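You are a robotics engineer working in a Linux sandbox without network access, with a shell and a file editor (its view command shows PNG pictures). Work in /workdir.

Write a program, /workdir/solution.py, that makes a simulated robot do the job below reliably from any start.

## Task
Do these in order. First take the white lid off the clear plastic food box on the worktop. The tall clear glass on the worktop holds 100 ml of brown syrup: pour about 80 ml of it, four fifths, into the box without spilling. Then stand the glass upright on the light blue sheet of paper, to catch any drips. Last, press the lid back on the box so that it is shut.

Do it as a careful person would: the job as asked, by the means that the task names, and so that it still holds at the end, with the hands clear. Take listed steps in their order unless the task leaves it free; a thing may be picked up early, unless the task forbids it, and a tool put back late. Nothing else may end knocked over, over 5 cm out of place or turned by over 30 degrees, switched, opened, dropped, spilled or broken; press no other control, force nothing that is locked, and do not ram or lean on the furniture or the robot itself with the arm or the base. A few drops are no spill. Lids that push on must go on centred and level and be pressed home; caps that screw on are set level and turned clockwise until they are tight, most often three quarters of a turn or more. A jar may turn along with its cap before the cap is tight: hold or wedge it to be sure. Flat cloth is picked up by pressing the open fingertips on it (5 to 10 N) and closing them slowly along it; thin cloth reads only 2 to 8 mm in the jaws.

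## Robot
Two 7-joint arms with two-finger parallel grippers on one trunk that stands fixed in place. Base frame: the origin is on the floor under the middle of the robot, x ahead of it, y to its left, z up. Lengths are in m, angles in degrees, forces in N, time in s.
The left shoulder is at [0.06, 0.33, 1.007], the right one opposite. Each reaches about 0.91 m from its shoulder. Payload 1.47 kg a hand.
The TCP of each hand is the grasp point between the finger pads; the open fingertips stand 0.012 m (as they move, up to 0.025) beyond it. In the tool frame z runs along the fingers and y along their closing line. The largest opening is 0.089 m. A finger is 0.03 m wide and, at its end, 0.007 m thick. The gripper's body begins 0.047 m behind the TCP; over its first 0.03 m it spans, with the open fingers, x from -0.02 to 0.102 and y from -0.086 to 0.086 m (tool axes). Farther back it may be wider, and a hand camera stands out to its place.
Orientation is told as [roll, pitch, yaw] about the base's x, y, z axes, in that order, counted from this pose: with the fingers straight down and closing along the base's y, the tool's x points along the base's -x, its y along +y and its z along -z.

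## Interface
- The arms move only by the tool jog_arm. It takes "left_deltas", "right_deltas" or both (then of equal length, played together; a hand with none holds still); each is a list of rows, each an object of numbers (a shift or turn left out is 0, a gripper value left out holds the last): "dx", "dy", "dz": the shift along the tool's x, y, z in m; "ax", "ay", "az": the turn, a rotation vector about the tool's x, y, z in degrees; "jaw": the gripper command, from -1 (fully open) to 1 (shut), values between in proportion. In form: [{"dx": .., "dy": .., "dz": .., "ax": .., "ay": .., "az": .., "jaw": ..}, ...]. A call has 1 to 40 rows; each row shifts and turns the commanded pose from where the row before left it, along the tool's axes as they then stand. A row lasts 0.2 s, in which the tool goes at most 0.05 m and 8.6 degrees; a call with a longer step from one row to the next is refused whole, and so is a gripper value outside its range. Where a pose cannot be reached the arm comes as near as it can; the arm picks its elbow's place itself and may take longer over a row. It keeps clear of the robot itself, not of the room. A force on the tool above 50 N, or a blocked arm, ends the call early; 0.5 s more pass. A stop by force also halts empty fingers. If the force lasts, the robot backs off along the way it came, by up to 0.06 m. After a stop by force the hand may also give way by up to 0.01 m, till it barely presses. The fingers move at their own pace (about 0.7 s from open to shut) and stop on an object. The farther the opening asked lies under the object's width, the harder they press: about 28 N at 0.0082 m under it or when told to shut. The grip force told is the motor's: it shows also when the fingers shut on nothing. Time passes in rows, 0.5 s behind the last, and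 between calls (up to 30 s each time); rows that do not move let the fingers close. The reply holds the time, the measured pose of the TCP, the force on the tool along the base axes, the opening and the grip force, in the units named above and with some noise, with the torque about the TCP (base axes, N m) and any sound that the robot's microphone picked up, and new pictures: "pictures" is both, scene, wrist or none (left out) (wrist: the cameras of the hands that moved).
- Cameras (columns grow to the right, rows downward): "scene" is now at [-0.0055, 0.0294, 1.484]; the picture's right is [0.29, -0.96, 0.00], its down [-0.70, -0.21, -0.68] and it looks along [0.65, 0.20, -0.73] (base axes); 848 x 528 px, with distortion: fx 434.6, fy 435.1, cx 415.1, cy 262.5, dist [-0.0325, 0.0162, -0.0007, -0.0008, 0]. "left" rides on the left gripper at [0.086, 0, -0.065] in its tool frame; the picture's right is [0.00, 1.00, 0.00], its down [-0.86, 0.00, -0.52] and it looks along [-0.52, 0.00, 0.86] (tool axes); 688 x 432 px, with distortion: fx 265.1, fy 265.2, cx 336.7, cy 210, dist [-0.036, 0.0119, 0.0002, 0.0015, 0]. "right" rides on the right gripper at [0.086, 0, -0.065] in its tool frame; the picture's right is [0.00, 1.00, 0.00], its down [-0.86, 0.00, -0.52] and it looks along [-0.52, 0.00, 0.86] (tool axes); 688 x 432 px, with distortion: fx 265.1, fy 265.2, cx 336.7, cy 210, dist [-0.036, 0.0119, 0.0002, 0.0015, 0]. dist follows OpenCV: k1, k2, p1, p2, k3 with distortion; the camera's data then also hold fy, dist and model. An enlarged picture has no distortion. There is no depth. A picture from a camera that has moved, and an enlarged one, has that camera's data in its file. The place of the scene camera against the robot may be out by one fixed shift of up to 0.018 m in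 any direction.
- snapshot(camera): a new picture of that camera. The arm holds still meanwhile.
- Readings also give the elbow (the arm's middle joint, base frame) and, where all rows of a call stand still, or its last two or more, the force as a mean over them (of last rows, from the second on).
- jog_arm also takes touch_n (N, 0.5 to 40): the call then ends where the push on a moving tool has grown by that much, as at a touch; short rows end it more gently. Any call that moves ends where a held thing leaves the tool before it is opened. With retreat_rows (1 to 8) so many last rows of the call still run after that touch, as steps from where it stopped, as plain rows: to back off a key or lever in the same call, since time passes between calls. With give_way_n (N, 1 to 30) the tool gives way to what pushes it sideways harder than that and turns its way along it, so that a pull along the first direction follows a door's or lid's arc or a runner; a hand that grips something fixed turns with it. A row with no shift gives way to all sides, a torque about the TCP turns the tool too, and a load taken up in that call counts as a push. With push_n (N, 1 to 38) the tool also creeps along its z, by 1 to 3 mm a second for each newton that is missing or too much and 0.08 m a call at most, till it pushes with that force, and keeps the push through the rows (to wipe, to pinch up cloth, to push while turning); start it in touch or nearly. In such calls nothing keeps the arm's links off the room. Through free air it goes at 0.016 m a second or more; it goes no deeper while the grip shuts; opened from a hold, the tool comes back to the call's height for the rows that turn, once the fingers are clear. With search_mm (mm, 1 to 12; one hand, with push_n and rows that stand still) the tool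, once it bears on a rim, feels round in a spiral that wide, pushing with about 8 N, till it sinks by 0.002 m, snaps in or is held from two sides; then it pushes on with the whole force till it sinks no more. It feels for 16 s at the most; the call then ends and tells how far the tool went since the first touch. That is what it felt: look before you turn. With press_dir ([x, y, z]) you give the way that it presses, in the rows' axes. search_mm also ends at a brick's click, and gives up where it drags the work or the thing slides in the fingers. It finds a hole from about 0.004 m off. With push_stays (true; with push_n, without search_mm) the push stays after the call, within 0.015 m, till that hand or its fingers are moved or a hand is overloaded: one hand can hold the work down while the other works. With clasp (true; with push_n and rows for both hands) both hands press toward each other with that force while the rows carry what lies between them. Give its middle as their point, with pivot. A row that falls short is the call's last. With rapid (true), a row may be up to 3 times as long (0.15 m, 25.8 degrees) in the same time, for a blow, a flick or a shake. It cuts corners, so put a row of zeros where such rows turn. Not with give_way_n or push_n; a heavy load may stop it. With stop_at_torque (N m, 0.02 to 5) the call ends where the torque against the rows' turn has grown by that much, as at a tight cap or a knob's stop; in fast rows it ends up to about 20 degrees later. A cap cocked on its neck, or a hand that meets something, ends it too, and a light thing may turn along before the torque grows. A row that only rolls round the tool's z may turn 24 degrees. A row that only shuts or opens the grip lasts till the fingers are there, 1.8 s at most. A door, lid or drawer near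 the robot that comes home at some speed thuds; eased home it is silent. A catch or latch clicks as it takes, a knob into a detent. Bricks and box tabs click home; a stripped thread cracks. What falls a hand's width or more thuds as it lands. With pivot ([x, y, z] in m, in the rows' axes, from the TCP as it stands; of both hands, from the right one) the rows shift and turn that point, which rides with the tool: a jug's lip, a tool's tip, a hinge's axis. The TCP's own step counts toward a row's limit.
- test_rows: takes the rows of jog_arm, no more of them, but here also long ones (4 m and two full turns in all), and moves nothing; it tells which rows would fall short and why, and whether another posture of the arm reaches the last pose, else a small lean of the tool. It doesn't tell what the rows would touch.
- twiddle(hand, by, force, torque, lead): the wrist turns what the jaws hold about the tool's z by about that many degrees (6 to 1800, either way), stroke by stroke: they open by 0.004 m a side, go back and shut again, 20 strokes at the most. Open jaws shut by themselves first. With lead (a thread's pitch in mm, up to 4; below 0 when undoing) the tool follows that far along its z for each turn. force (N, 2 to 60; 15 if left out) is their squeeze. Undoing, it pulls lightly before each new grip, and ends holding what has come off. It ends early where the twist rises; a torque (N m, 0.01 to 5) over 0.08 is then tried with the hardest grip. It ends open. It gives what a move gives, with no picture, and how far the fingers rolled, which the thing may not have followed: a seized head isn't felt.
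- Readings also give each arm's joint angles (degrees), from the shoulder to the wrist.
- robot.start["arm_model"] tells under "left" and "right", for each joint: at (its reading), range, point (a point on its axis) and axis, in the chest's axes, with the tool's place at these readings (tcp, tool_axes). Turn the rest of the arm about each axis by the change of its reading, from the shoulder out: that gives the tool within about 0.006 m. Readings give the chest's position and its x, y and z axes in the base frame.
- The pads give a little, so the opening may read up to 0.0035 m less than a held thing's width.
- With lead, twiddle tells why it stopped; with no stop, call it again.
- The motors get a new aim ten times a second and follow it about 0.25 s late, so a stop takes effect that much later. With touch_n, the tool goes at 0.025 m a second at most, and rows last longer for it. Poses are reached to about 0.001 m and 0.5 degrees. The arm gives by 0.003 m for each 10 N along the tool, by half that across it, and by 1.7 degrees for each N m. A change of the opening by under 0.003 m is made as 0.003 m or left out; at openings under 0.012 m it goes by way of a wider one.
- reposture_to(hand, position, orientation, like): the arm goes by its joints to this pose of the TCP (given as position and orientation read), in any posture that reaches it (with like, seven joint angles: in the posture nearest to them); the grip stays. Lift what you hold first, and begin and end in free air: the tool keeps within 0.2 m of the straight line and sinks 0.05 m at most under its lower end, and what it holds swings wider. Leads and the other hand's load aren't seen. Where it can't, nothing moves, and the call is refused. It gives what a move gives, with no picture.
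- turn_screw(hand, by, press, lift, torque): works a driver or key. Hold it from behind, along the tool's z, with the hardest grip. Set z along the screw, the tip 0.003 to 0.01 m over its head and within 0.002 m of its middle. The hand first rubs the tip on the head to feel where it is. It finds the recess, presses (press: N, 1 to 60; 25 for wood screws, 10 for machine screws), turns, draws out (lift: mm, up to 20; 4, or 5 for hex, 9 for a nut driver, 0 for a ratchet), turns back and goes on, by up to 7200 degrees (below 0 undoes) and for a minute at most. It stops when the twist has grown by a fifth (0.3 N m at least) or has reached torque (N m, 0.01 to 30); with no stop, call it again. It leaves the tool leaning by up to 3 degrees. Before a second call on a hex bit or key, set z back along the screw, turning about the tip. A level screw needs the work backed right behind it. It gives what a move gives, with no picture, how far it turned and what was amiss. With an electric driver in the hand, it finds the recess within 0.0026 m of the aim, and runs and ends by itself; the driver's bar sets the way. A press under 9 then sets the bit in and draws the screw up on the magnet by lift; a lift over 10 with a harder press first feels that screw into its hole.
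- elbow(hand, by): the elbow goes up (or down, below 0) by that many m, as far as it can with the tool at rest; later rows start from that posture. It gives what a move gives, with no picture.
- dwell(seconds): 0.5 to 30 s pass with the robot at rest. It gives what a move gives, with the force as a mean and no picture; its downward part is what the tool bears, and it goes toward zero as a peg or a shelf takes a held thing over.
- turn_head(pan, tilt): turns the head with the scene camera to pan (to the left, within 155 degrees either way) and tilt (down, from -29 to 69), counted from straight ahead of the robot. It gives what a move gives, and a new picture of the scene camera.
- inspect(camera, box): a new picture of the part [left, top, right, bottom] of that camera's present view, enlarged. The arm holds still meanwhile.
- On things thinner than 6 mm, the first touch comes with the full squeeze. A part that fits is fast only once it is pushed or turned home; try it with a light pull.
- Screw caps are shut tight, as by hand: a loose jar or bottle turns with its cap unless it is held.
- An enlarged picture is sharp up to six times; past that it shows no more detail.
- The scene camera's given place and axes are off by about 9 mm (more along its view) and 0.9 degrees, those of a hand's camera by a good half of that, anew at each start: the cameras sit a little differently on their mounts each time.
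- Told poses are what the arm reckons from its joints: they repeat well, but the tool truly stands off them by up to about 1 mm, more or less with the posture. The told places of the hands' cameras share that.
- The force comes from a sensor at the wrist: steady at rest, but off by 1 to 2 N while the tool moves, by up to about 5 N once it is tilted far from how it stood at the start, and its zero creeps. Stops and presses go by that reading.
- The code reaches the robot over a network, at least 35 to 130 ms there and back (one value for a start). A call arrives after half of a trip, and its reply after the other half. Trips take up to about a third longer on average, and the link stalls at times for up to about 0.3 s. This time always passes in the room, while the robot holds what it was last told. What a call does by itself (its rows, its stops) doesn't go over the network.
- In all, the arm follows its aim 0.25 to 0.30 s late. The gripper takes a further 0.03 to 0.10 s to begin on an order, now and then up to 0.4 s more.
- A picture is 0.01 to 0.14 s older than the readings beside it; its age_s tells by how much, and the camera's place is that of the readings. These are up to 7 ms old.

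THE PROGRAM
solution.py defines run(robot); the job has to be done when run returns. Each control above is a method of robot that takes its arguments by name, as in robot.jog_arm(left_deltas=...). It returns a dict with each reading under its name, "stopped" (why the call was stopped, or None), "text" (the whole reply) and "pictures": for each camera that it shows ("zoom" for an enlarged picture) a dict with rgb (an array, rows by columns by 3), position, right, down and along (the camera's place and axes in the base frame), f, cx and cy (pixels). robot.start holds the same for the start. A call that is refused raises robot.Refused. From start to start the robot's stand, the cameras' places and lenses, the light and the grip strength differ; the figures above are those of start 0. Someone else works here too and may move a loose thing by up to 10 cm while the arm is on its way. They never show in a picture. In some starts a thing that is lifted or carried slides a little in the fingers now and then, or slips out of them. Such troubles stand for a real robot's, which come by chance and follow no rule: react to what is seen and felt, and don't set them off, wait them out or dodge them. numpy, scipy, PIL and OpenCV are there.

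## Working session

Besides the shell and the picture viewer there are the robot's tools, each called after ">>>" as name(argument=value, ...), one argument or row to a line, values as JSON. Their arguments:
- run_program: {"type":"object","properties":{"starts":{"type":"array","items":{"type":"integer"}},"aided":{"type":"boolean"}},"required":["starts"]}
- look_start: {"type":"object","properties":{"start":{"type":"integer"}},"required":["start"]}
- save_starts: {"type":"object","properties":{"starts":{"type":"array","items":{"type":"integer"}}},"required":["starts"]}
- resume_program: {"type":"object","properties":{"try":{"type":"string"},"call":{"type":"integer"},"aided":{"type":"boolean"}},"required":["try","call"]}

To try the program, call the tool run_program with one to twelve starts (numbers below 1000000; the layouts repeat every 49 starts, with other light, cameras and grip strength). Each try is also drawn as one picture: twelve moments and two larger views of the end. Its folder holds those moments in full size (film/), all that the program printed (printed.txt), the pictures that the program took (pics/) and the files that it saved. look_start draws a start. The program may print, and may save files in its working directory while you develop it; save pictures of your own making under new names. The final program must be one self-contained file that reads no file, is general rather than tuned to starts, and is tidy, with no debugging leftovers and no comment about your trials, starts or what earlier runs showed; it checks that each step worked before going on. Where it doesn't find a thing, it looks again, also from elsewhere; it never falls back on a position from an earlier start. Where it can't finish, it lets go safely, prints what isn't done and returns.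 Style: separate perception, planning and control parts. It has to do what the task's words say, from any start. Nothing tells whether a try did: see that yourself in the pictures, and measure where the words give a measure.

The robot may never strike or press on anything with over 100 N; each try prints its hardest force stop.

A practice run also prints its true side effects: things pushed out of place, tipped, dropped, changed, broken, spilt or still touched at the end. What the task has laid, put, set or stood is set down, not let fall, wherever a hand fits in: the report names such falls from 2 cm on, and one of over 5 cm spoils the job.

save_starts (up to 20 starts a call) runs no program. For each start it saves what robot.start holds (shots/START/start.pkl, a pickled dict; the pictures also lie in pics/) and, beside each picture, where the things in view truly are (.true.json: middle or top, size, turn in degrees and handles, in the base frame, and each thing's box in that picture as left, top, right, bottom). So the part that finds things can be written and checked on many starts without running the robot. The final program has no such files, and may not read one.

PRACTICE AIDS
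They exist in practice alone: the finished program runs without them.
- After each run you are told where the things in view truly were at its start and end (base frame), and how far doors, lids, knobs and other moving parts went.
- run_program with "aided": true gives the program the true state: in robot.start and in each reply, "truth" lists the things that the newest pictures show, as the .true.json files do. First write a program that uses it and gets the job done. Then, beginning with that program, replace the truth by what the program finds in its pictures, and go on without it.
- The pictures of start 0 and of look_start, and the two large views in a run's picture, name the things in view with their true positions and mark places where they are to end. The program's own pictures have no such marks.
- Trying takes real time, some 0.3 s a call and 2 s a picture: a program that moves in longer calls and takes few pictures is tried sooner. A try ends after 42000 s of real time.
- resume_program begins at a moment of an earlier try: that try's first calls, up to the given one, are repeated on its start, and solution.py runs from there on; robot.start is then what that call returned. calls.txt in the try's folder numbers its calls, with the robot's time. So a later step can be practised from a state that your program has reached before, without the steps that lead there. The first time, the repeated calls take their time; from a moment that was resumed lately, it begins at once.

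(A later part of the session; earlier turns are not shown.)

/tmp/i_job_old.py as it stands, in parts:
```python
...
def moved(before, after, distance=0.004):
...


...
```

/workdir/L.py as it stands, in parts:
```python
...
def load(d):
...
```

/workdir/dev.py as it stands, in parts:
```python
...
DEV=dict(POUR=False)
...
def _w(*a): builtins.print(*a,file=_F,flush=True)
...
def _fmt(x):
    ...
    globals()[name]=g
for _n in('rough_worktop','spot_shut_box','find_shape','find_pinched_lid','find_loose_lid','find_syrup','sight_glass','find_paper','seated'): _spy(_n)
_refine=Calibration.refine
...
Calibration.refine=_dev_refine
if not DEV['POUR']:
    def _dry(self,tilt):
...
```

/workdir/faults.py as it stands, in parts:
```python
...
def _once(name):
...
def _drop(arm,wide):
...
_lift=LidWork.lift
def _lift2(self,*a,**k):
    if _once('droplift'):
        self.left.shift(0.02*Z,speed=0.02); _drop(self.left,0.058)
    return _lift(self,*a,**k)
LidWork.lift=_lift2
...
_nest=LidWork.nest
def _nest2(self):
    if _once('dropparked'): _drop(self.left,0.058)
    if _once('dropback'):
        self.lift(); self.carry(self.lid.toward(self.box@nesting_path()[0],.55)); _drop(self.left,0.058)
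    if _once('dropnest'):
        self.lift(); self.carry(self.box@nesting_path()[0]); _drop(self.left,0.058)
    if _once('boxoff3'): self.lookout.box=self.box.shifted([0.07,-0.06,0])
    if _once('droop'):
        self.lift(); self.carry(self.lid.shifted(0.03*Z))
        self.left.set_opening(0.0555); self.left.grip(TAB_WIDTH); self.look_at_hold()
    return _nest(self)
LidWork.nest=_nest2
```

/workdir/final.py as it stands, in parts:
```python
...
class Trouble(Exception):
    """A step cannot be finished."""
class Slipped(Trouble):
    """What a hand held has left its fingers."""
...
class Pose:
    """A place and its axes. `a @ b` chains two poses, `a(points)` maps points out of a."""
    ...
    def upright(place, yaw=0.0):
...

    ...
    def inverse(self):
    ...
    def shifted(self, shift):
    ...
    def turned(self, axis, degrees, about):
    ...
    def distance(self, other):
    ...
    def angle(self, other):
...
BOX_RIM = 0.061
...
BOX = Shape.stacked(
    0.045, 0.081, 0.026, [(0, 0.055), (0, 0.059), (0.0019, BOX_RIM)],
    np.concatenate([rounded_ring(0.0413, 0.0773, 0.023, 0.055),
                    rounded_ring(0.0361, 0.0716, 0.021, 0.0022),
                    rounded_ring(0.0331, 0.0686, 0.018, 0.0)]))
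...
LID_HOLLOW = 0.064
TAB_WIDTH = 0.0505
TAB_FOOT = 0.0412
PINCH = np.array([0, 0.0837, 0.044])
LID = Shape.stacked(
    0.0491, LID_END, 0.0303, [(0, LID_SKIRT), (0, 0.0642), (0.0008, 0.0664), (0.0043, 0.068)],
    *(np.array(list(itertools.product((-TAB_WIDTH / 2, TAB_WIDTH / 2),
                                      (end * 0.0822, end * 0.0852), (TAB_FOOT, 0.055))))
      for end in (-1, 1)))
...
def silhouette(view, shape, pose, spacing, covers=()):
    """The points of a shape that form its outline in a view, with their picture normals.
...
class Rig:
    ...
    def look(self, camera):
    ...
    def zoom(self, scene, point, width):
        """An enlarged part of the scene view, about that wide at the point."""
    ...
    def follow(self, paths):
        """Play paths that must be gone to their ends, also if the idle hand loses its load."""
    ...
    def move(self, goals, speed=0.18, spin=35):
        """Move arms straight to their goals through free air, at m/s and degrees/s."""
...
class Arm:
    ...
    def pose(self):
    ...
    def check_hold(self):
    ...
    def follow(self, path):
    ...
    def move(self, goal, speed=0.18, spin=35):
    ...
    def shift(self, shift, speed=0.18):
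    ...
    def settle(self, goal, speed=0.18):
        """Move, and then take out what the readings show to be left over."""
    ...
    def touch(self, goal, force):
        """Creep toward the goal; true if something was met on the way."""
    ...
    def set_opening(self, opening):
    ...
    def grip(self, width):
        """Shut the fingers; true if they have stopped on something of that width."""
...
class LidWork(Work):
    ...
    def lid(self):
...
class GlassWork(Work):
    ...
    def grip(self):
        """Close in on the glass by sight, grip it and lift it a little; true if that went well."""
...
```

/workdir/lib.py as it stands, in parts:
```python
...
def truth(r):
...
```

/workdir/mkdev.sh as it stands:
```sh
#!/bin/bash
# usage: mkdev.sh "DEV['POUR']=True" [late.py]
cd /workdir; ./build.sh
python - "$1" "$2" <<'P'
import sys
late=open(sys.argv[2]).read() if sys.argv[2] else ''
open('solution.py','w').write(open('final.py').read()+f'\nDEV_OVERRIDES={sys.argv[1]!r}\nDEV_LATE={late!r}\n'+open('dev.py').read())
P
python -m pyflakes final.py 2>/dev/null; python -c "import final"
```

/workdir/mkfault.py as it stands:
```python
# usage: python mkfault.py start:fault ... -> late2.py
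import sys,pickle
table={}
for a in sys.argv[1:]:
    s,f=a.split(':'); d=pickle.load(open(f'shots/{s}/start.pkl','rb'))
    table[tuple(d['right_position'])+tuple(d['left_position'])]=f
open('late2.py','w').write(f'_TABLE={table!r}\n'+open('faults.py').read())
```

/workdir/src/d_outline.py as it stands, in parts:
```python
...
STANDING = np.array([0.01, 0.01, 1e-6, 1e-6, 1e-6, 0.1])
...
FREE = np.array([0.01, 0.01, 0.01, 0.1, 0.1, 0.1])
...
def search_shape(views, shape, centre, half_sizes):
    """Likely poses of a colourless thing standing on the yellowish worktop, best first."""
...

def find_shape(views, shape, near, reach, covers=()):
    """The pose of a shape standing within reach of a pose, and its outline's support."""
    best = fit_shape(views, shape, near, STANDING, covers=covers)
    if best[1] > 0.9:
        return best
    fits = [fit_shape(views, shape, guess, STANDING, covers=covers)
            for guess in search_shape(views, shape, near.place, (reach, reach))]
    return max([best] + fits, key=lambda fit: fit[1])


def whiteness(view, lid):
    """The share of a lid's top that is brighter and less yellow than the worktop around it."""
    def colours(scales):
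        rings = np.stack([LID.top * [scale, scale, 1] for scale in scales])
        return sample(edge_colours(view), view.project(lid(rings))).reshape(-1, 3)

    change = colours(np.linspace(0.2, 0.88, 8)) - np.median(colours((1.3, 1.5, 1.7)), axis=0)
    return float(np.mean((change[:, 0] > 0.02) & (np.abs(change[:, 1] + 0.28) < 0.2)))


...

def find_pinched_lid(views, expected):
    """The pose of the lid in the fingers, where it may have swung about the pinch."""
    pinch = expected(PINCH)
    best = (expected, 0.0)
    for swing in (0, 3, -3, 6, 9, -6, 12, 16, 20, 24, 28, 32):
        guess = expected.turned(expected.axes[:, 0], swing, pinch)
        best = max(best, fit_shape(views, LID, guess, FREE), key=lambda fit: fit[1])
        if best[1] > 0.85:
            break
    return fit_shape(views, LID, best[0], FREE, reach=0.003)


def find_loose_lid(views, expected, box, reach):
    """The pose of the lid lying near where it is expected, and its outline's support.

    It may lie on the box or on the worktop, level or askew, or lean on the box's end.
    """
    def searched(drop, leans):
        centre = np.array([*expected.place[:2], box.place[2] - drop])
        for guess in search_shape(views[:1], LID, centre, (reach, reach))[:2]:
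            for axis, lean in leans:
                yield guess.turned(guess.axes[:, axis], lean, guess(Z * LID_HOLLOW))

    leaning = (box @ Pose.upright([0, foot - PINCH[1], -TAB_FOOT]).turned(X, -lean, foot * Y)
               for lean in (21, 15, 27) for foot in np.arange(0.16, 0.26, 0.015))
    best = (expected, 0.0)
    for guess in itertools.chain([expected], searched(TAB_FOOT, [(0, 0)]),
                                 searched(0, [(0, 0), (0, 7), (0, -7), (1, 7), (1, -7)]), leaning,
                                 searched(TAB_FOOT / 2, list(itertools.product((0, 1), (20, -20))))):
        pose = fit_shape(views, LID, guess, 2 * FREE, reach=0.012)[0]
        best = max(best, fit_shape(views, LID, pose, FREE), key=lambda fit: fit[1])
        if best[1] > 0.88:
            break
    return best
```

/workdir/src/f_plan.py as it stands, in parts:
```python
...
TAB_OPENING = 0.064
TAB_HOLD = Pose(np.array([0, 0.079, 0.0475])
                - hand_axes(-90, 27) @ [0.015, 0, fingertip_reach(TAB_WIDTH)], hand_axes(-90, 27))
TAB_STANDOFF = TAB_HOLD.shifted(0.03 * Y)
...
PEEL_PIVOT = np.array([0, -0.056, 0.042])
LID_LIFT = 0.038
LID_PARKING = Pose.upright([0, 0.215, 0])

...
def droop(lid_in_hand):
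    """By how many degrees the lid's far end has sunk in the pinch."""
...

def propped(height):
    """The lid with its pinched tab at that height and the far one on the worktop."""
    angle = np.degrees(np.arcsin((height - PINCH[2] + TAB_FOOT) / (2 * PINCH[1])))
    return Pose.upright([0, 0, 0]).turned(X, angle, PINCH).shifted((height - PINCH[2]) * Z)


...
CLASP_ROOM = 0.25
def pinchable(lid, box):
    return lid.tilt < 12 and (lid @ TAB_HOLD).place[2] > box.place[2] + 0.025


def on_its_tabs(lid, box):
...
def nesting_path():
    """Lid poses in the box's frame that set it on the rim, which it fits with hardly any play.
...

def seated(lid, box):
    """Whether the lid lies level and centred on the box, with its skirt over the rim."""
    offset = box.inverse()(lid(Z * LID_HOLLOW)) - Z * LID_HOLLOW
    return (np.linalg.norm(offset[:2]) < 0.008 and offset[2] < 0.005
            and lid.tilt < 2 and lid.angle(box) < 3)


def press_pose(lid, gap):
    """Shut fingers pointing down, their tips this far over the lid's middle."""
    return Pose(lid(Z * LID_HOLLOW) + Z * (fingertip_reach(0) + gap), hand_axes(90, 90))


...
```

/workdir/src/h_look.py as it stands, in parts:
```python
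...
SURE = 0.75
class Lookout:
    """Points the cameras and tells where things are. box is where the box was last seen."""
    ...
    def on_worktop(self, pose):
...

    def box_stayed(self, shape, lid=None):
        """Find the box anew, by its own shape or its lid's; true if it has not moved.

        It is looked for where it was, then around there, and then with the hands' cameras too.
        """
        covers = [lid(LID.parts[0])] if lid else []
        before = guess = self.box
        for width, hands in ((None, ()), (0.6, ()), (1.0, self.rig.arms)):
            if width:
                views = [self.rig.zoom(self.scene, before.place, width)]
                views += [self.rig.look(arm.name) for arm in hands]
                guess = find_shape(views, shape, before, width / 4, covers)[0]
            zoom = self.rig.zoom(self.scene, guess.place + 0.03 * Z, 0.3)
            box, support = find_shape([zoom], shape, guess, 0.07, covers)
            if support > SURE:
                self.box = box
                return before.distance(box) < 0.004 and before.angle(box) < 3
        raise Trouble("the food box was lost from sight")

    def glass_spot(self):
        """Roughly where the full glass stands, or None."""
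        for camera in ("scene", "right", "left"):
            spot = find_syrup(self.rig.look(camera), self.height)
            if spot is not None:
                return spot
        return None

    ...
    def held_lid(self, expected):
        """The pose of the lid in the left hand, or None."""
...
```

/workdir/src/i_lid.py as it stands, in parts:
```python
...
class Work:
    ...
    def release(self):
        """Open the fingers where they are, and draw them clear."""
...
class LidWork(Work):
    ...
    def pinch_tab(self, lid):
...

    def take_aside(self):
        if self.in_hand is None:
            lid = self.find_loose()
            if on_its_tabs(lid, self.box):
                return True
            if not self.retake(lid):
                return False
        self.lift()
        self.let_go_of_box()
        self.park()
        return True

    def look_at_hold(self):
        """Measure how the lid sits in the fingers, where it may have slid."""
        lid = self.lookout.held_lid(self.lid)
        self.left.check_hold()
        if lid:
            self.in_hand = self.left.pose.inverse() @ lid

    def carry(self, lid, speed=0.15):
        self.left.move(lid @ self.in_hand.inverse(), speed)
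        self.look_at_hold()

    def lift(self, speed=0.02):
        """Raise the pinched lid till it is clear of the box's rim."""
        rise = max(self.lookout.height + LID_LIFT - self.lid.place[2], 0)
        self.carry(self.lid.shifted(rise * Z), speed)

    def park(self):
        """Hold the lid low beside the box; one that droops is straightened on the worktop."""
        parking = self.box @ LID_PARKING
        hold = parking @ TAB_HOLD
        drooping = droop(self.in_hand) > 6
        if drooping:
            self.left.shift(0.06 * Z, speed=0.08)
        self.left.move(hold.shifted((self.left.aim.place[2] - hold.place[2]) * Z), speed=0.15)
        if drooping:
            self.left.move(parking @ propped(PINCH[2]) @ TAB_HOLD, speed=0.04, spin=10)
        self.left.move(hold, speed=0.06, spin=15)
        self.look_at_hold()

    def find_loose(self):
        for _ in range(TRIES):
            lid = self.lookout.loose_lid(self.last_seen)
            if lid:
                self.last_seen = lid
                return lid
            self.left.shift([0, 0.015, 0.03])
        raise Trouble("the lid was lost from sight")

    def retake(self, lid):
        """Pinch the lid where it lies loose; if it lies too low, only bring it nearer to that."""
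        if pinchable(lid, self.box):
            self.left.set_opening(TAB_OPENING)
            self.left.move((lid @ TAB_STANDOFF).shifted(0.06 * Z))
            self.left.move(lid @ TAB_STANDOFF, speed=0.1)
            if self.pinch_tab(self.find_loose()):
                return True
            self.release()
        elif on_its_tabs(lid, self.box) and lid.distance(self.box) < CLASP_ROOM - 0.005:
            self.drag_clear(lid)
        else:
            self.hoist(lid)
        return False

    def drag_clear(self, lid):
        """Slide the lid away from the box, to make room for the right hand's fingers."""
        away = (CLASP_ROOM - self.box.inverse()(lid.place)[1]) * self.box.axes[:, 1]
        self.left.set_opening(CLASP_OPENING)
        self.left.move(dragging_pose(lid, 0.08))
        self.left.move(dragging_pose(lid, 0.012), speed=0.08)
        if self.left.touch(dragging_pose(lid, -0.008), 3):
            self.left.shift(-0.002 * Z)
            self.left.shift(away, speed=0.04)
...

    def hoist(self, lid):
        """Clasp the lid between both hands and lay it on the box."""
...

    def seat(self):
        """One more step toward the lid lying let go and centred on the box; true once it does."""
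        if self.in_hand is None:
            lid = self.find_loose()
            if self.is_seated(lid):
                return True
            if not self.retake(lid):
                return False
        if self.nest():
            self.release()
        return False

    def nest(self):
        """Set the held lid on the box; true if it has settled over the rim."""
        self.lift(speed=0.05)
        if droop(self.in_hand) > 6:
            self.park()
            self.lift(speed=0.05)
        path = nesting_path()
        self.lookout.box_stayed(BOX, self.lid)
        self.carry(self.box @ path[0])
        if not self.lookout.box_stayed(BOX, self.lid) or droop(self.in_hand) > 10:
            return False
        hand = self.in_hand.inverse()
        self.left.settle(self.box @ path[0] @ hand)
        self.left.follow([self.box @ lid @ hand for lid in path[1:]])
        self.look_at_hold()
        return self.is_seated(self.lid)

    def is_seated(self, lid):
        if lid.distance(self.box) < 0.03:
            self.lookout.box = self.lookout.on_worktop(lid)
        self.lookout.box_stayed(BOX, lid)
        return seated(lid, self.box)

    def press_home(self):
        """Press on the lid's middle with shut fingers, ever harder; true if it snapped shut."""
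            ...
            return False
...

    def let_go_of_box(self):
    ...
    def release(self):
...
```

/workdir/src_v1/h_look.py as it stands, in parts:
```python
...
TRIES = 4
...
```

```bash
cd /workdir && sed -n '/INJECT dropparked/,$p' runs/032_start38/trace.txt | cut -c1-200 | head -60; echo; sed -n '/INJECT droop/,$p' runs/032_start40/trace.txt | grep -v "^  pic" | sed 's/ J \[.*\] / /' | cut -c1-130 | head -56
```

```text
INJECT dropparked
      TRUE lid [0.418, 0.324, 0.932] -89.0 0
t=106.4 seat<put_on jog1 L [416.0, 421.0, 958.0] e [0.2, 0.1, -0.0] 0.2 F [0.0, 0.2, 0.0] gap 0.058 J [-37, 11, -6, 118, 43, 101, -145] 
t=108.2 seat<put_on jog1 L [416.0, 421.0, 958.0] e [0.1, 0.2, -0.1] 0.2 F [0.1, 0.0, 0.0] gap 0.0499 J [-37, 11, -6, 118, 43, 101, -145] 
      TRUE lid [0.417, 0.325, 0.975] -89.0 0
t=109.8 carry<lift jog5 L [416.0, 422.0, 1000.0] e [0.1, 0.9, 0.1] 0.3 F [0.3, 0.0, -0.2] gap 0.0499 J [-37, 8, -6, 116, 43, 105, -142] 
  pic 34 left held_lid<look_at_hold
    find_pinched_lid -> (P[415.4, 329.4, 932.5] y0.8 t14.4, 0.6316) 0.3s
  pic 35 zoom box_stayed<nest
    find_shape -> (P[415.2, 100.7, 913.8] y0.1 t0.0, 0.9920) 0.0s
      TRUE lid [0.417, 0.116, 0.987] -89.0 14
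      TRUE food box [0.419, 0.025, 0.944] -88.0 0
t=112.2 carry<nest jog7 L [413.0, 215.0, 992.0] e [0.2, 0.1, 0.4] 0.2 F [0.0, 0.1, -0.4] gap 0.0499 J [-24, -7, 4, 143, 67, 91, -146] 
  pic 36 left held_lid<look_at_hold
    find_pinched_lid -> (P[419.8, 109.8, 952.0] y1.7 t6.5, 0.6691) 0.3s
  pic 37 zoom box_stayed<nest
    find_shape -> (P[447.1, 112.2, 913.8] y9.6 t0.0, 0.8519) 0.2s
t=113.7 carry<lift jog1 L [413.0, 216.0, 992.0] e [0.2, 0.3, -0.3] 0.1 F [0.0, 0.2, -0.4] gap 0.0499 J [-24, -7, 4, 143, 67, 91, -146] 
  pic 38 left held_lid<look_at_hold
    find_pinched_lid -> (P[421.3, 105.7, 941.3] y2.1 t6.6, 0.6591) 0.3s
  pic 39 zoom box_stayed<nest
    find_shape -> (P[447.3, 112.3, 913.8] y9.6 t0.0, 0.8333) 0.2s
      TRUE lid [0.446, 0.127, 0.988] -80.0 14
t=115.5 carry<nest jog2 L [426.0, 225.0, 992.0] e [0.3, 0.2, 0.8] 0.1 F [-0.3, 0.2, -0.3] gap 0.0499 J [-25, -12, 4, 148, 74, 85, -144] 
  pic 40 left held_lid<look_at_hold
    find_pinched_lid -> (P[449.2, 116.2, 956.6] y11.3 t8.3, 0.6786) 0.3s
  pic 41 zoom box_stayed<nest
    find_shape -> (P[420.0, 44.1, 913.8] y1.5 t0.0, 0.8625) 0.2s
t=117.0 carry<lift jog1 L [426.0, 225.0, 992.0] e [-0.1, -0.2, -0.1] 0.0 F [-0.2, 0.2, -0.3] gap 0.0499 J [-25, -12, 4, 148, 74, 85, -144] 
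  pic 42 left held_lid<look_at_hold
    find_pinched_lid -> (P[453.0, 125.7, 947.9] y13.8 t8.9, 0.7388) 0.3s
  pic 43 zoom box_stayed<nest
    find_shape -> (P[420.3, 24.8, 913.8] y1.4 t0.0, 0.9423) 0.3s
      TRUE lid [0.419, 0.044, 1.002] -89.0 23
      TRUE food box [0.421, 0.021, 0.944] -87.0 0
t=119.0 carry<nest jog3 L [415.0, 139.0, 992.0] e [-0.3, 0.2, 0.6] 0.5 F [-0.7, 1.5, 1.3] gap 0.0499 J [-17, -11, 11, 147, 79, 82, -143] 
  pic 44 left held_lid<look_at_hold
    find_pinched_lid -> (P[424.6, 23.9, 958.4] y4.1 t10.7, 0.5944) 0.3s
  pic 45 zoom box_stayed<nest
    find_shape -> (P[465.2, 31.7, 913.8] y17.8 t0.0, 0.9722) 0.2s
t=120.4 carry<lift jog1 L [415.0, 140.0, 992.0] e [0.2, 0.5, 0.0] 0.1 F [-0.5, 0.7, 0.7] gap 0.0499 J [-17, -11, 11, 147, 79, 82, -143] 
  pic 46 left held_lid<look_at_hold
    find_pinched_lid -> (P[424.9, 25.3, 958.9] y4.0 t10.3, 0.6389) 0.3s
  pic 47 zoom box_stayed<nest
    find_shape -> (P[465.5, 31.7, 913.8] y17.9 t0.0, 0.9444) 0.2s
      TRUE lid [0.456, 0.053, 1.011] -74.0 30
      TRUE food box [0.435, 0.01, 0.944] -93.0 0
t=122.5 carry<nest jog3 L [428.0, 141.0, 992.0] e [-0.3, 0.7, 0.2] 0.2 F [0.2, 0.8, 1.1] gap 0.0499 J [-15, -22, 14, 157, 95, 70, -140] 
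  pic 48 left held_lid<look_at_hold
    find_pinched_lid -> (P[468.3, 37.2, 959.3] y19.4 t12.0, 0.5137) 0.3s
  pic 49 zoom box_stayed<nest
    find_shape -> (P[516.9, 47.3, 913.8] y38.0 t0.0, 1.0000) 0.2s
t=124.0 carry<lift jog1 L [428.0, 140.0, 992.0] e [-0.1, -0.1, 0.0] 0.1 F [0.0, 1.0, 1.1] gap 0.0499 J [-15, -22, 14, 157, 95, 70, -140] 
  pic 50 left held_lid<look_at_hold
    find_pinched_lid -> (P[463.9, 28.9, 975.4] y15.3 t17.7, 0.5373) 0.2s
  pic 51 zoom box_stayed<nest
    find_shape -> (P[515.0, 49.3, 913.8] y37.9 t0.0, 1.0000) 0.0s
      TRUE lid [0.521, 0.052, 0.966] -84.0 79
      TRUE food box [0.446, 0.0, 0.944] -101.0 0
t=125.7 carry<nest jog3 L [442.0, 138.0, 992.0] e [-0.5, -0.6, -0.1] 0.1 F [-0.1, 0.1, -0.3] gap 0.0299 J [-11, -33, 25, 163, 123, 51, -139] stopped in row 3 (left hand): the held thing left the tool;

INJECT droop
      TRUE lid [0.414, 0.314, 1.011] -90.0 0
t=101.1 carry<lift jog10 L [414.0, 420.0, 995.0] e [-0.2, -0.0, 0.2] 0.1 F [1.4, 2.3, 0.6] gap 0.0499 
    find_pinched_lid -> (P[413.9, 313.5, 951.0] y-0.2 t0.4, 0.9592) 0.0s
      TRUE lid [0.414, 0.315, 1.041] -90.0 0
t=102.2 carry<seat jog2 L [415.0, 420.0, 1025.0] e [0.1, -0.0, -0.2] 0.1 F [1.5, 2.4, 0.5] gap 0.0499 
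    find_pinched_lid -> (P[414.0, 313.4, 981.1] y-0.2 t0.4, 0.9592) 0.0s
      TRUE lid [0.413, 0.329, 0.932] -92.0 0
t=103.3 seat<put_on jog1 L [415.0, 420.0, 1025.0] e [0.2, 0.1, -0.2] 0.0 F [1.2, 2.3, 0.9] gap 0.0559 
t=104.5 seat<put_on jog1 L [415.0, 420.0, 1025.0] e [0.2, 0.1, -0.2] 0.0 F [1.1, 2.2, 0.8] gap 0.0 
    find_pinched_lid -> (P[414.8, 323.7, 959.5] y1.0 t12.1, 0.6541) 0.3s
t=105.7 carry<lift jog1 L [415.0, 420.0, 1025.0] e [0.0, -0.0, -0.0] 0.0 F [1.5, 2.3, 1.0] gap 0.0 
    find_pinched_lid -> (P[416.6, 343.2, 938.2] y0.9 t27.0, 0.6723) 0.2s
    find_shape -> (P[415.0, 99.8, 913.4] y0.1 t0.0, 0.9919) 0.0s
t=108.1 carry<nest jog7 L [412.0, 215.0, 991.0] e [-0.4, -0.2, -0.8] 0.3 F [1.5, 2.4, 1.3] gap 0.0 
    find_pinched_lid -> (P[412.0, 104.5, 959.7] y0.2 t5.2, 0.6875) 0.3s
    find_shape -> (P[451.5, 140.2, 913.4] y-84.8 t0.0, 0.8421) 0.2s
t=109.5 carry<lift jog1 L [412.0, 216.0, 990.0] e [0.3, 0.5, -0.9] 0.0 F [1.5, 2.5, 1.3] gap 0.0 
    find_pinched_lid -> (P[421.5, 134.4, 921.9] y3.0 t23.7, 0.7069) 0.3s
    find_shape -> (P[416.8, 100.7, 913.4] y2.4 t0.0, 0.9155) 0.2s
t=110.9 carry<nest jog1 L [410.0, 216.0, 991.0] e [0.5, 0.6, -0.4] 0.4 F [1.2, 2.5, 1.3] gap 0.0 
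    find_pinched_lid -> (P[420.3, 106.8, 959.0] y4.6 t8.5, 0.7589) 0.3s
    find_shape -> (P[417.0, 100.6, 913.4] y2.5 t0.0, 0.9265) 0.2s
t=112.3 nest<seat jog1 L [412.0, 217.0, 987.0] e [-0.5, 0.6, 0.1] 0.2 F [1.8, 2.2, 1.0] gap 0.0 
      TRUE lid [0.415, 0.318, 0.932] -93.0 0
      TRUE food box [0.415, 0.096, 0.944] -90.0 0
t=118.2 nest<seat jog26 L [422.0, 201.0, 956.0] e [0.2, -0.8, 0.3] 0.3 F [1.0, 1.8, 2.7] gap 0.0 
    find_pinched_lid -> (P[425.3, 113.3, 881.8] y2.8 t22.6, 0.6638) 0.3s
    find_shape -> (P[415.1, 95.3, 913.4] y0.2 t0.0, 0.9273) 0.2s
    seated -> False 0.0s
      TRUE food box [0.415, 0.092, 0.944] -90.0 0
t=120.2 carry<lift jog4 L [423.0, 200.0, 992.0] e [0.5, -1.2, -0.3] 0.2 F [1.2, 2.3, 1.0] gap 0.0 
    find_pinched_lid -> (P[421.3, 95.8, 943.3] y2.9 t6.5, 0.7630) 0.3s
t=121.9 park<nest jog4 L [422.0, 200.0, 1052.0] e [-0.4, 0.1, -0.6] 0.1 F [1.7, 2.1, 1.0] gap 0.0 
t=124.1 park<nest jog8 L [414.0, 416.0, 1052.0] e [0.3, -0.1, 0.1] 0.2 F [1.4, 2.4, 1.1] gap 0.0 
t=127.1 park<nest jog12 L [414.0, 416.0, 964.0] e [-0.1, 0.3, 0.7] 0.4 F [1.7, 2.2, 1.8] gap 0.0 
      TRUE lid [0.415, 0.312, 0.932] -93.0 0
t=128.7 park<nest jog5 L [414.0, 416.0, 958.0] e [0.1, 0.2, 0.0] 0.2 F [1.6, 2.1, 0.9] gap 0.0 
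    find_pinched_lid -> (P[408.9, 323.1, 888.0] y0.4 t17.0, 0.5469) 0.2s
t=130.6 carry<lift jog5 L [414.0, 417.0, 1008.0] e [-0.2, 0.4, 0.4] 0.1 F [1.3, 2.0, 0.5] gap 0.0 
    find_pinched_lid -> (P[410.6, 326.6, 945.1] y3.3 t17.5, 0.5349) 0.3s
    find_shape -> (P[415.0, 90.8, 913.4] y-0.2 t0.0, 0.9756) 0.0s
t=133.3 carry<nest jog8 L [418.0, 207.0, 985.0] e [0.7, -0.2, -0.3] 0.4 F [1.8, 2.2, 0.8] gap 0.0 
    find_pinched_lid -> (P[419.9, 110.8, 931.8] y0.6 t14.8, 0.7117) 0.3s
    find_shape -> (P[415.1, 90.7, 913.4] y-0.0 t0.0, 0.9275) 0.2s
t=134.7 carry<lift jog1 L [418.0, 207.0, 985.0] e [-0.1, 0.1, 0.3] 0.1 F [1.7, 2.3, 1.3] gap 0.0 
    find_pinched_lid -> (P[421.5, 105.7, 939.2] y4.6 t8.5, 0.7009) 0.2s
t=136.4 park<nest jog4 L [418.0, 207.0, 1046.0] e [-0.6, -0.2, 0.5] 0.1 F [1.9, 2.2, 1.1] gap 0.0 
t=138.4 park<nest jog7 L [416.0, 412.0, 1045.0] e [0.8, -0.1, -0.7] 0.2 F [1.5, 2.1, 0.8] gap 0.0 
t=141.2 park<nest jog11 L [416.0, 410.0, 963.0] e [0.8, -0.3, -0.3] 0.3 F [1.1, 1.9, 0.7] gap 0.0 
      TRUE lid [0.415, 0.307, 0.932] -92.0 0
t=142.8 park<nest jog5 L [415.0, 412.0, 957.0] e [-0.4, 0.2, -0.6] 0.1 F [1.5, 2.2, 0.9] gap 0.0 
    find_pinched_lid -> (P[411.2, 314.7, 889.5] y-0.5 t13.0, 0.6412) 0.3s
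t=144.9 carry<lift jog6 L [415.0, 412.0, 1008.0] e [0.1, -0.2, 0.2] 0.1 F [1.4, 2.3, 1.0] gap 0.0 
    find_pinched_lid -> (P[416.5, 314.0, 954.1] y3.4 t11.5, 0.6194) 0.3s
    find_shape -> (P[415.1, 90.8, 913.4] y-0.2 t0.0, 0.9756) 0.0s
```

View /workdir/runs/032_start38/film.png

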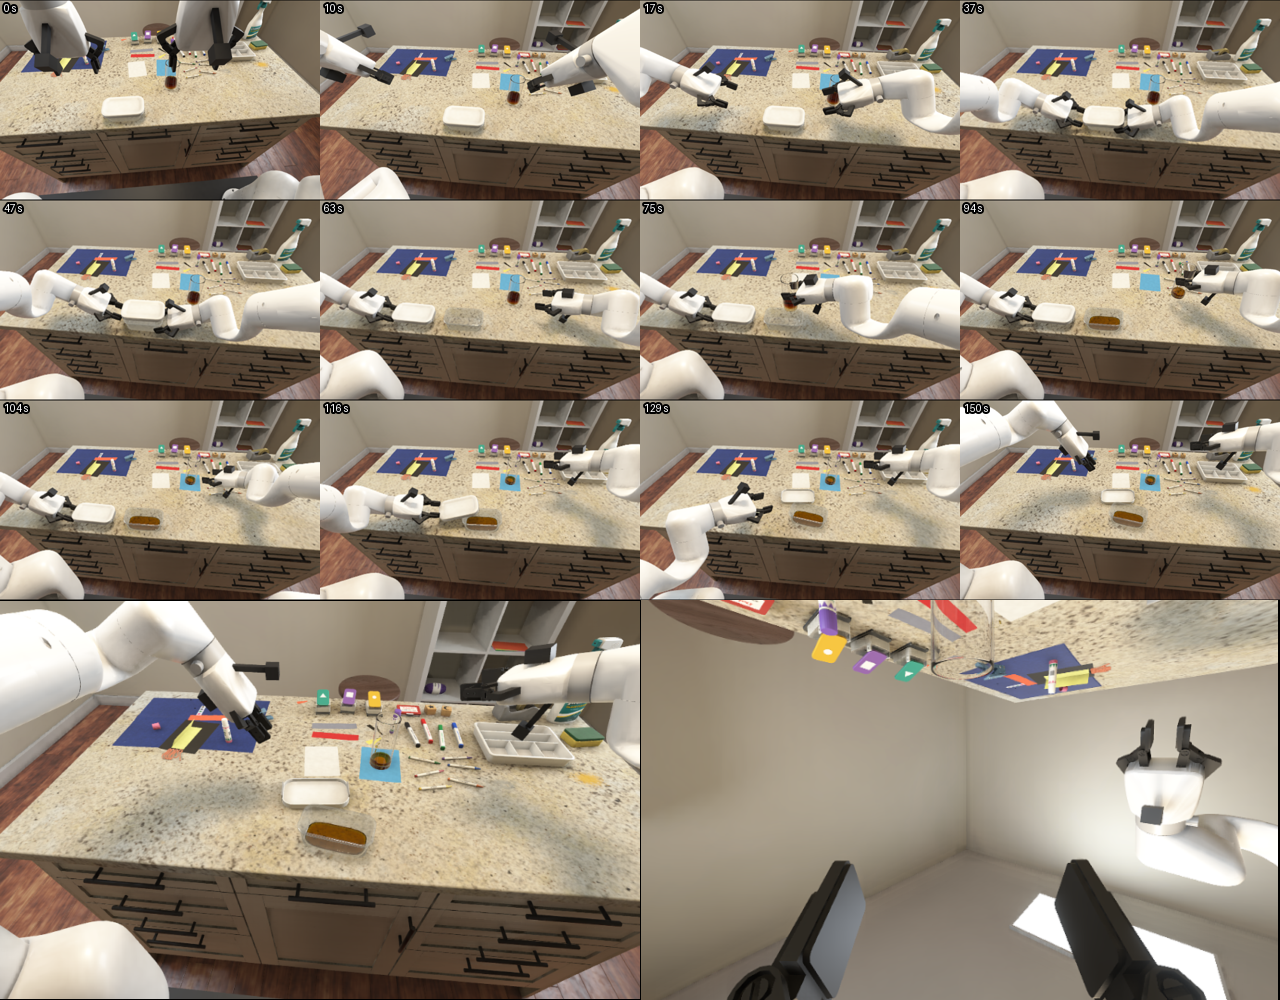

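```bash
cd /workdir && cat > tv.py <<'EOF'
from L import *
def P(t,dz): return Pose.upright([*t['centre'][:2],t['centre'][2]-dz],t['yaw']+90)
for d in ('031_start33','031_start34','032_start39'):
    V=load(d)
    for i,e in enumerate(V.log):
        if e['where'].startswith('box_stayed<') and e['where'].split('<')[1] in('nest','is_seated'):
            v=V(i); box=P(v.truth['food box'],.03); lid=P(v.truth['lid'],.059); lid=lid.turned(X,-v.truth['lid']['tilt'],lid([0,0,.059]))
            a=len(silhouette(v,BOX,box,10,[lid(LID.parts[0])])[0]); b=len(silhouette(v,BOX,box,10)[0])
            print(d,i,e['where'],round(a/b,2),end=' | ')
    print()
EOF
python tv.py
```

```text
031_start33 40 box_stayed<is_seated 0.51 | 031_start33 44 box_stayed<nest 0.57 | 031_start33 46 box_stayed<nest 0.61 | 031_start33 48 box_stayed<is_seated 0.39 | 031_start33 51 box_stayed<is_seated 0.39 | 
031_start34 45 box_stayed<nest 1.0 | 031_start34 47 box_stayed<nest 0.57 | 031_start34 49 box_stayed<is_seated 0.37 | 031_start34 52 box_stayed<is_seated 0.37 | 
032_start39 37 box_stayed<is_seated 1.0 | 032_start39 40 box_stayed<is_seated 1.0 | 032_start39 43 box_stayed<is_seated 0.43 | 032_start39 47 box_stayed<nest 0.54 | 032_start39 49 box_stayed<nest 0.59 | 032_start39 51 box_stayed<is_seated 0.39 | 032_start39 54 box_stayed<is_seated 0.39 | 
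```

```bash
cd /workdir && for d in runs/02[4-9]_* runs/031_* runs/032_start39 runs/032_start41; do grep -h find_pinched_lid $d/trace.txt | sed 's/.*, \(....\).*/\1/'; done | sort | head -12 | tr '\n' ' '
python - <<'EOF'
def sub(p,old,new,n=1):
    s=open(p).read(); assert s.count(old)>=1,(p,old); open(p,'w').write(s.replace(old,new,n))
def between(p,a,b,new):
    s=open(p).read(); i=s.index(a); j=s.index(b,i); open(p,'w').write(s[:i]+new+s[j:])
between('src/d_outline.py','def find_shape(','def whiteness(','''def find_shape(views, shape, near, reach):
    """The pose of a shape standing within reach of a pose, and its outline's support."""
    best = fit_shape(views, shape, near, STANDING)
    if best[1] > 0.9:
        return best
    fits = [fit_shape(views, shape, guess, STANDING)
            for guess in search_shape(views, shape, near.place, (reach, reach))]
    return max([best] + fits, key=lambda fit: fit[1])


''')
between('src/d_outline.py','def find_pinched_lid(','def find_loose_lid(','''def find_pinched_lid(views, expected):
    """The pose of the lid in the fingers, where it may have slid down and swung about the pinch."""
    pinch = expected(PINCH)
    best = (expected, 0.0)
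    for slide, swing in itertools.product((0, 0.008, 0.016, 0.024, 0.032, 0.04),
                                          (0, 3, -3, 6, 9, -6, 12, -10, 16, 20, 24, 28, 32)):
        guess = expected.shifted(-slide * Z).turned(expected.axes[:, 0], swing, pinch)
        best = max(best, fit_shape(views, LID, guess, FREE, reach=0.006 + slide / 8),
                   key=lambda fit: fit[1])
        if best[1] > 0.85:
            break
    return fit_shape(views, LID, best[0], FREE, reach=0.003)


''')
between('src/h_look.py','    def box_stayed(','    def glass_spot(','''    def box_stayed(self, shape):
        """Find the box anew, by its own shape or its lid's; true if it has not moved.

        It is looked for where it was, then around there, and then with the hands' cameras too.
        """
        before = guess = self.box
        for width, hands in ((None, ()), (0.6, ()), (1.0, self.rig.arms)):
            if width:
                views = [self.rig.zoom(self.scene, before.place, width)]
                views += [self.rig.look(arm.name) for arm in hands]
                guess = find_shape(views, shape, before, width / 4)[0]
            box, support = find_shape([self.close_up(guess)], shape, guess, 0.07)
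            if support > SURE:
                self.box = box
                return before.distance(box) < 0.004 and before.angle(box) < 3
        raise Trouble("the food box was lost from sight")

    def box_under(self, lid, guess):
        """Whether the box stands at the guess, by as much of it as the lid leaves to be seen."""
        box, support = fit_shape([self.close_up(guess)], BOX, guess, STANDING,
                                 covers=[lid(LID.parts[0])])
        there = support > SURE and guess.distance(box) < 0.008
        if there:
            self.box = box
        return there

    def close_up(self, box):
        return self.rig.zoom(self.scene, box.place + 0.03 * Z, 0.3)

''')
between('src/f_plan.py','def seated(','def press_pose(','''def sunk_home(lid, box):
    """Whether the lid lies level, and as low as it does with its skirt over the rim."""
    return lid.tilt < 2 and abs(lid(Z * LID_HOLLOW)[2] - box(Z * LID_HOLLOW)[2]) < 0.005


''')
sub('src/f_plan.py','''def propped(height):''','''def tab_clearance(lid, box):
    """How high the lower of the lid's tabs is over the box's rim."""
    feet = lid([[0, PINCH[1], TAB_FOOT], [0, -PINCH[1], TAB_FOOT]])
    return feet[:, 2].min() - box.place[2] - BOX_RIM


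def propped(height):''')
sub('src/f_plan.py','LID_LIFT = 0.038','LID_CLEARANCE = 0.018')
between('src/i_lid.py','    def take_aside(','    def find_loose(','''    def take_aside(self):
        if self.in_hand is None:
            lid = self.find_loose()
            if on_its_tabs(lid, self.box):
                return True
            if not self.retake(lid):
                return False
        self.lift(speed=0.02)
        self.let_go_of_box()
        self.park()
        return True

    def look_at_hold(self):
        """Measure how the lid sits in the fingers; one that does not show there is set down."""
        lid = self.lookout.held_lid(self.lid)
        self.left.check_hold()
        if lid is None:
            drop = self.left.aim.place[2] - self.lookout.height - LOWEST_PINCH
            self.left.touch(self.left.aim.shifted(-drop * Z), 3)
            raise Slipped("the lid has slid in the fingers")
        self.in_hand = self.left.pose.inverse() @ lid

    def carry(self, lid, speed=0.15):
        self.left.move(lid @ self.in_hand.inverse(), speed)
        self.look_at_hold()

    def lift(self, speed=0.05):
        """Raise the pinched lid till it is seen to be clear of the box's rim."""
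        for _ in range(TRIES):
            rise = LID_CLEARANCE - tab_clearance(self.lid, self.box)
            if rise < 0.006:
                return
            self.carry(self.lid.shifted(rise * Z), speed)
        raise Trouble("the lid could not be lifted")

    def park(self):
        """Hold the lid low beside the box; one that droops is straightened on the worktop."""
        self.lift()
        parking = self.box @ LID_PARKING
        self.left.shift(((parking @ TAB_HOLD).place - self.left.aim.place) * [1, 1, 0], speed=0.15)
        if droop(self.in_hand) > 6:
            self.left.move(parking @ propped(PINCH[2]) @ TAB_HOLD, speed=0.04, spin=10)
        self.left.move(parking @ TAB_HOLD, speed=0.06, spin=15)
        self.look_at_hold()

''')
between('src/i_lid.py','    def retake(','    def drag_clear(','''    def retake(self, lid):
        """Pinch the lid where it lies loose; if it lies too low, only bring it nearer to that."""
        if pinchable(lid, self.box):
            self.left.set_opening(TAB_OPENING)
            self.left.move((lid @ TAB_STANDOFF).shifted(0.06 * Z))
            self.left.move(lid @ TAB_STANDOFF, speed=0.1)
            if self.pinch_tab(self.find_loose()):
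                return True
            self.release()
            return False
        if on_its_tabs(lid, self.box):
            self.lookout.box_stayed(BOX)
            if lid.distance(self.box) < CLASP_ROOM - 0.005:
                self.drag_clear(lid)
                return False
        self.hoist(lid)
        return False

''')
between('src/i_lid.py','    def seat(','    def press_home(','''    def seat(self):
        """One more step toward the lid lying let go and centred on the box; true once it does."""
        if self.in_hand is None:
            lid = self.find_loose()
            if self.is_seated(lid):
                return True
            if self.retake(lid):
                self.park()
        elif self.nest():
            self.release()
        else:
            self.park()
        return False

    def nest(self):
        """Set the parked lid on the box; true if it has settled over the rim."""
        self.look_at_hold()
        self.lift()
        if droop(self.in_hand) > 10:
            return False
        path = nesting_path()
        self.lookout.box_stayed(BOX)
        self.carry(self.box @ path[0])
        if droop(self.in_hand) > 12 or not self.lookout.box_under(self.lid, self.box):
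            return False
        hand = self.in_hand.inverse()
        self.left.settle(self.box @ path[0] @ hand)
        self.left.follow([self.box @ lid @ hand for lid in path[1:]])
        self.look_at_hold()
        return self.is_seated(self.lid)

    def is_seated(self, lid):
        return sunk_home(lid, self.box) and self.lookout.box_under(lid, self.lookout.on_worktop(lid))

''')
sub('src/i_lid.py','''            self.lift(speed=0.05)
            self.park()
            self.left.move(self.box @ LID_PARKING @ propped(0.027) @ TAB_HOLD, speed=0.04)''','''            self.park()
            self.left.move(self.box @ LID_PARKING @ propped(0.027) @ TAB_HOLD, speed=0.04)''')
sub('src/f_plan.py','LID_PARKING =','LOWEST_PINCH = 0.025\nLID_PARKING =')
sub('src/f_plan.py','box.place[2] + 0.025','box.place[2] + LOWEST_PINCH')
sub('dev.py',"'find_paper','seated')","'find_paper','sunk_home')")
sub('dev.py',"if not DEV['POUR']:","""_bu=Lookout.box_under
def _dev_bu(self,lid,guess):
    global fit_shape
    f=fit_shape
    def g(*a,**k):
        r=f(*a,**k); _w('    box_under',_fmt(guess),'->',_fmt(r)); return r
    fit_shape=g
    try: return _bu(self,lid,guess)
    finally: fit_shape=f
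Lookout.box_under=_dev_bu
if not DEV['POUR']:""")
# faults
between('faults.py',"    if _once('droop'):",'    return _nest(self)','')
sub('faults.py',"    return _lift(self,*a,**k)","""    if _once('droop'):
        self.left.set_opening(TAB_OPENING); self.left.move(self.box@TAB_HOLD.turned(X,-11,PINCH),speed=.03); self.left.grip(TAB_WIDTH)
    for d in (12,22,30):
        if _once(f'slide{d}'):
            self.left.set_opening(TAB_OPENING); self.left.shift([0,0.002,d/1000]); self.left.grip(TAB_WIDTH); self.left.held_width=TAB_WIDTH
    return _lift(self,*a,**k)""")
sub('faults.py',"    if _once('dropparked'): _drop(self.left,0.058)","""    if _once('dropparked'): _drop(self.left,0.058)
    if _once('dropparked2'): self.lift(); _drop(self.left,0.058)""")
EOF
./build.sh; cat > tl.py <<'EOF'
from L import *
V=load('032_start38')
for i in (34,36):
    v=V(i); exp=hand(v,'left')@TAB_HOLD.inverse()
    t=time.time(); p,s=find_pinched_lid([v],exp); print(i,p([0,0,.059])*1000,round(p.yaw,1),round(p.tilt,1),round(s,2),round(time.time()-t,1),v.truth['lid']['centre'])
V=load('032_start40'); n=0
for i,e in enumerate(V.log):
    if e['where'].startswith('held_lid') and e['t']>104 and n<8:
        n+=1; v=V(i); exp=hand(v,'left')@TAB_HOLD.inverse()
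        t=time.time(); p,s=find_pinched_lid([v],exp); print('empty',i,p([0,0,.059])*1000,round(p.tilt,1),round(s,2),round(time.time()-t,1),v.truth['lid']['centre'])
EOF
python tl.py
```

```text
0.70 0.85 0.87 0.88 0.88 0.88 0.89 0.89 0.89 0.90 0.90 0.91 34 [416.87 319.89 974.11] 1.2 1.5 0.82 1.5 [0.417, 0.325, 0.975]
36 [416.51 115.79 987.16] 1.4 13.9 0.91 1.0 [0.417, 0.116, 0.987]
empty 36 [ 413.95  317.88 1004.65] 23.5 0.78 1.5 [0.413, 0.329, 0.932]
empty 37 [414.43 329.96 960.6 ] 17.0 0.79 1.4 [0.413, 0.329, 0.932]
empty 39 [413.91 108.89 965.47] 5.2 0.79 1.4 [0.413, 0.329, 0.932]
empty 41 [415.31 110.69 975.01] 4.9 0.73 1.5 [0.413, 0.329, 0.932]
empty 43 [415.41 112.87 997.7 ] 9.1 0.76 1.4 [0.413, 0.329, 0.932]
empty 45 [421.1   92.94 950.38] 10.0 0.76 1.5 [0.414, 0.318, 0.932]
empty 47 [428.49  91.84 992.85] 14.4 0.74 1.5 [0.414, 0.318, 0.932]
empty 48 [414.95 311.58 931.1 ] 0.6 0.94 1.4 [0.415, 0.312, 0.932]
```

```bash
cd /workdir && grep -n "find_pinched_lid.* 0.\(7\|8[0-7]\)" runs/02[4-9]_*/trace.txt runs/031_*/trace.txt | cut -c1-150; python mkfault.py 42:slide22 43:droop 44:dropparked2 38:dropparked 45:slide30 46:slide12+boxoff3 && ./mkdev.sh "DEV['POUR']=True" late2.py
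```

```text
runs/024_start7/trace.txt:133:    find_pinched_lid -> (P[471.2, 144.4, 917.0] y0.4 t0.2, 0.8730) 0.0s
runs/029_start25/trace.txt:58:    find_pinched_lid -> (P[466.4, 64.1, 934.2] y0.8 t16.7, 0.7045) 0.2s
runs/031_start34/trace.txt:208:    find_pinched_lid -> (P[421.1, 94.6, 915.3] y-0.2 t0.1, 0.8504) 0.0s
```

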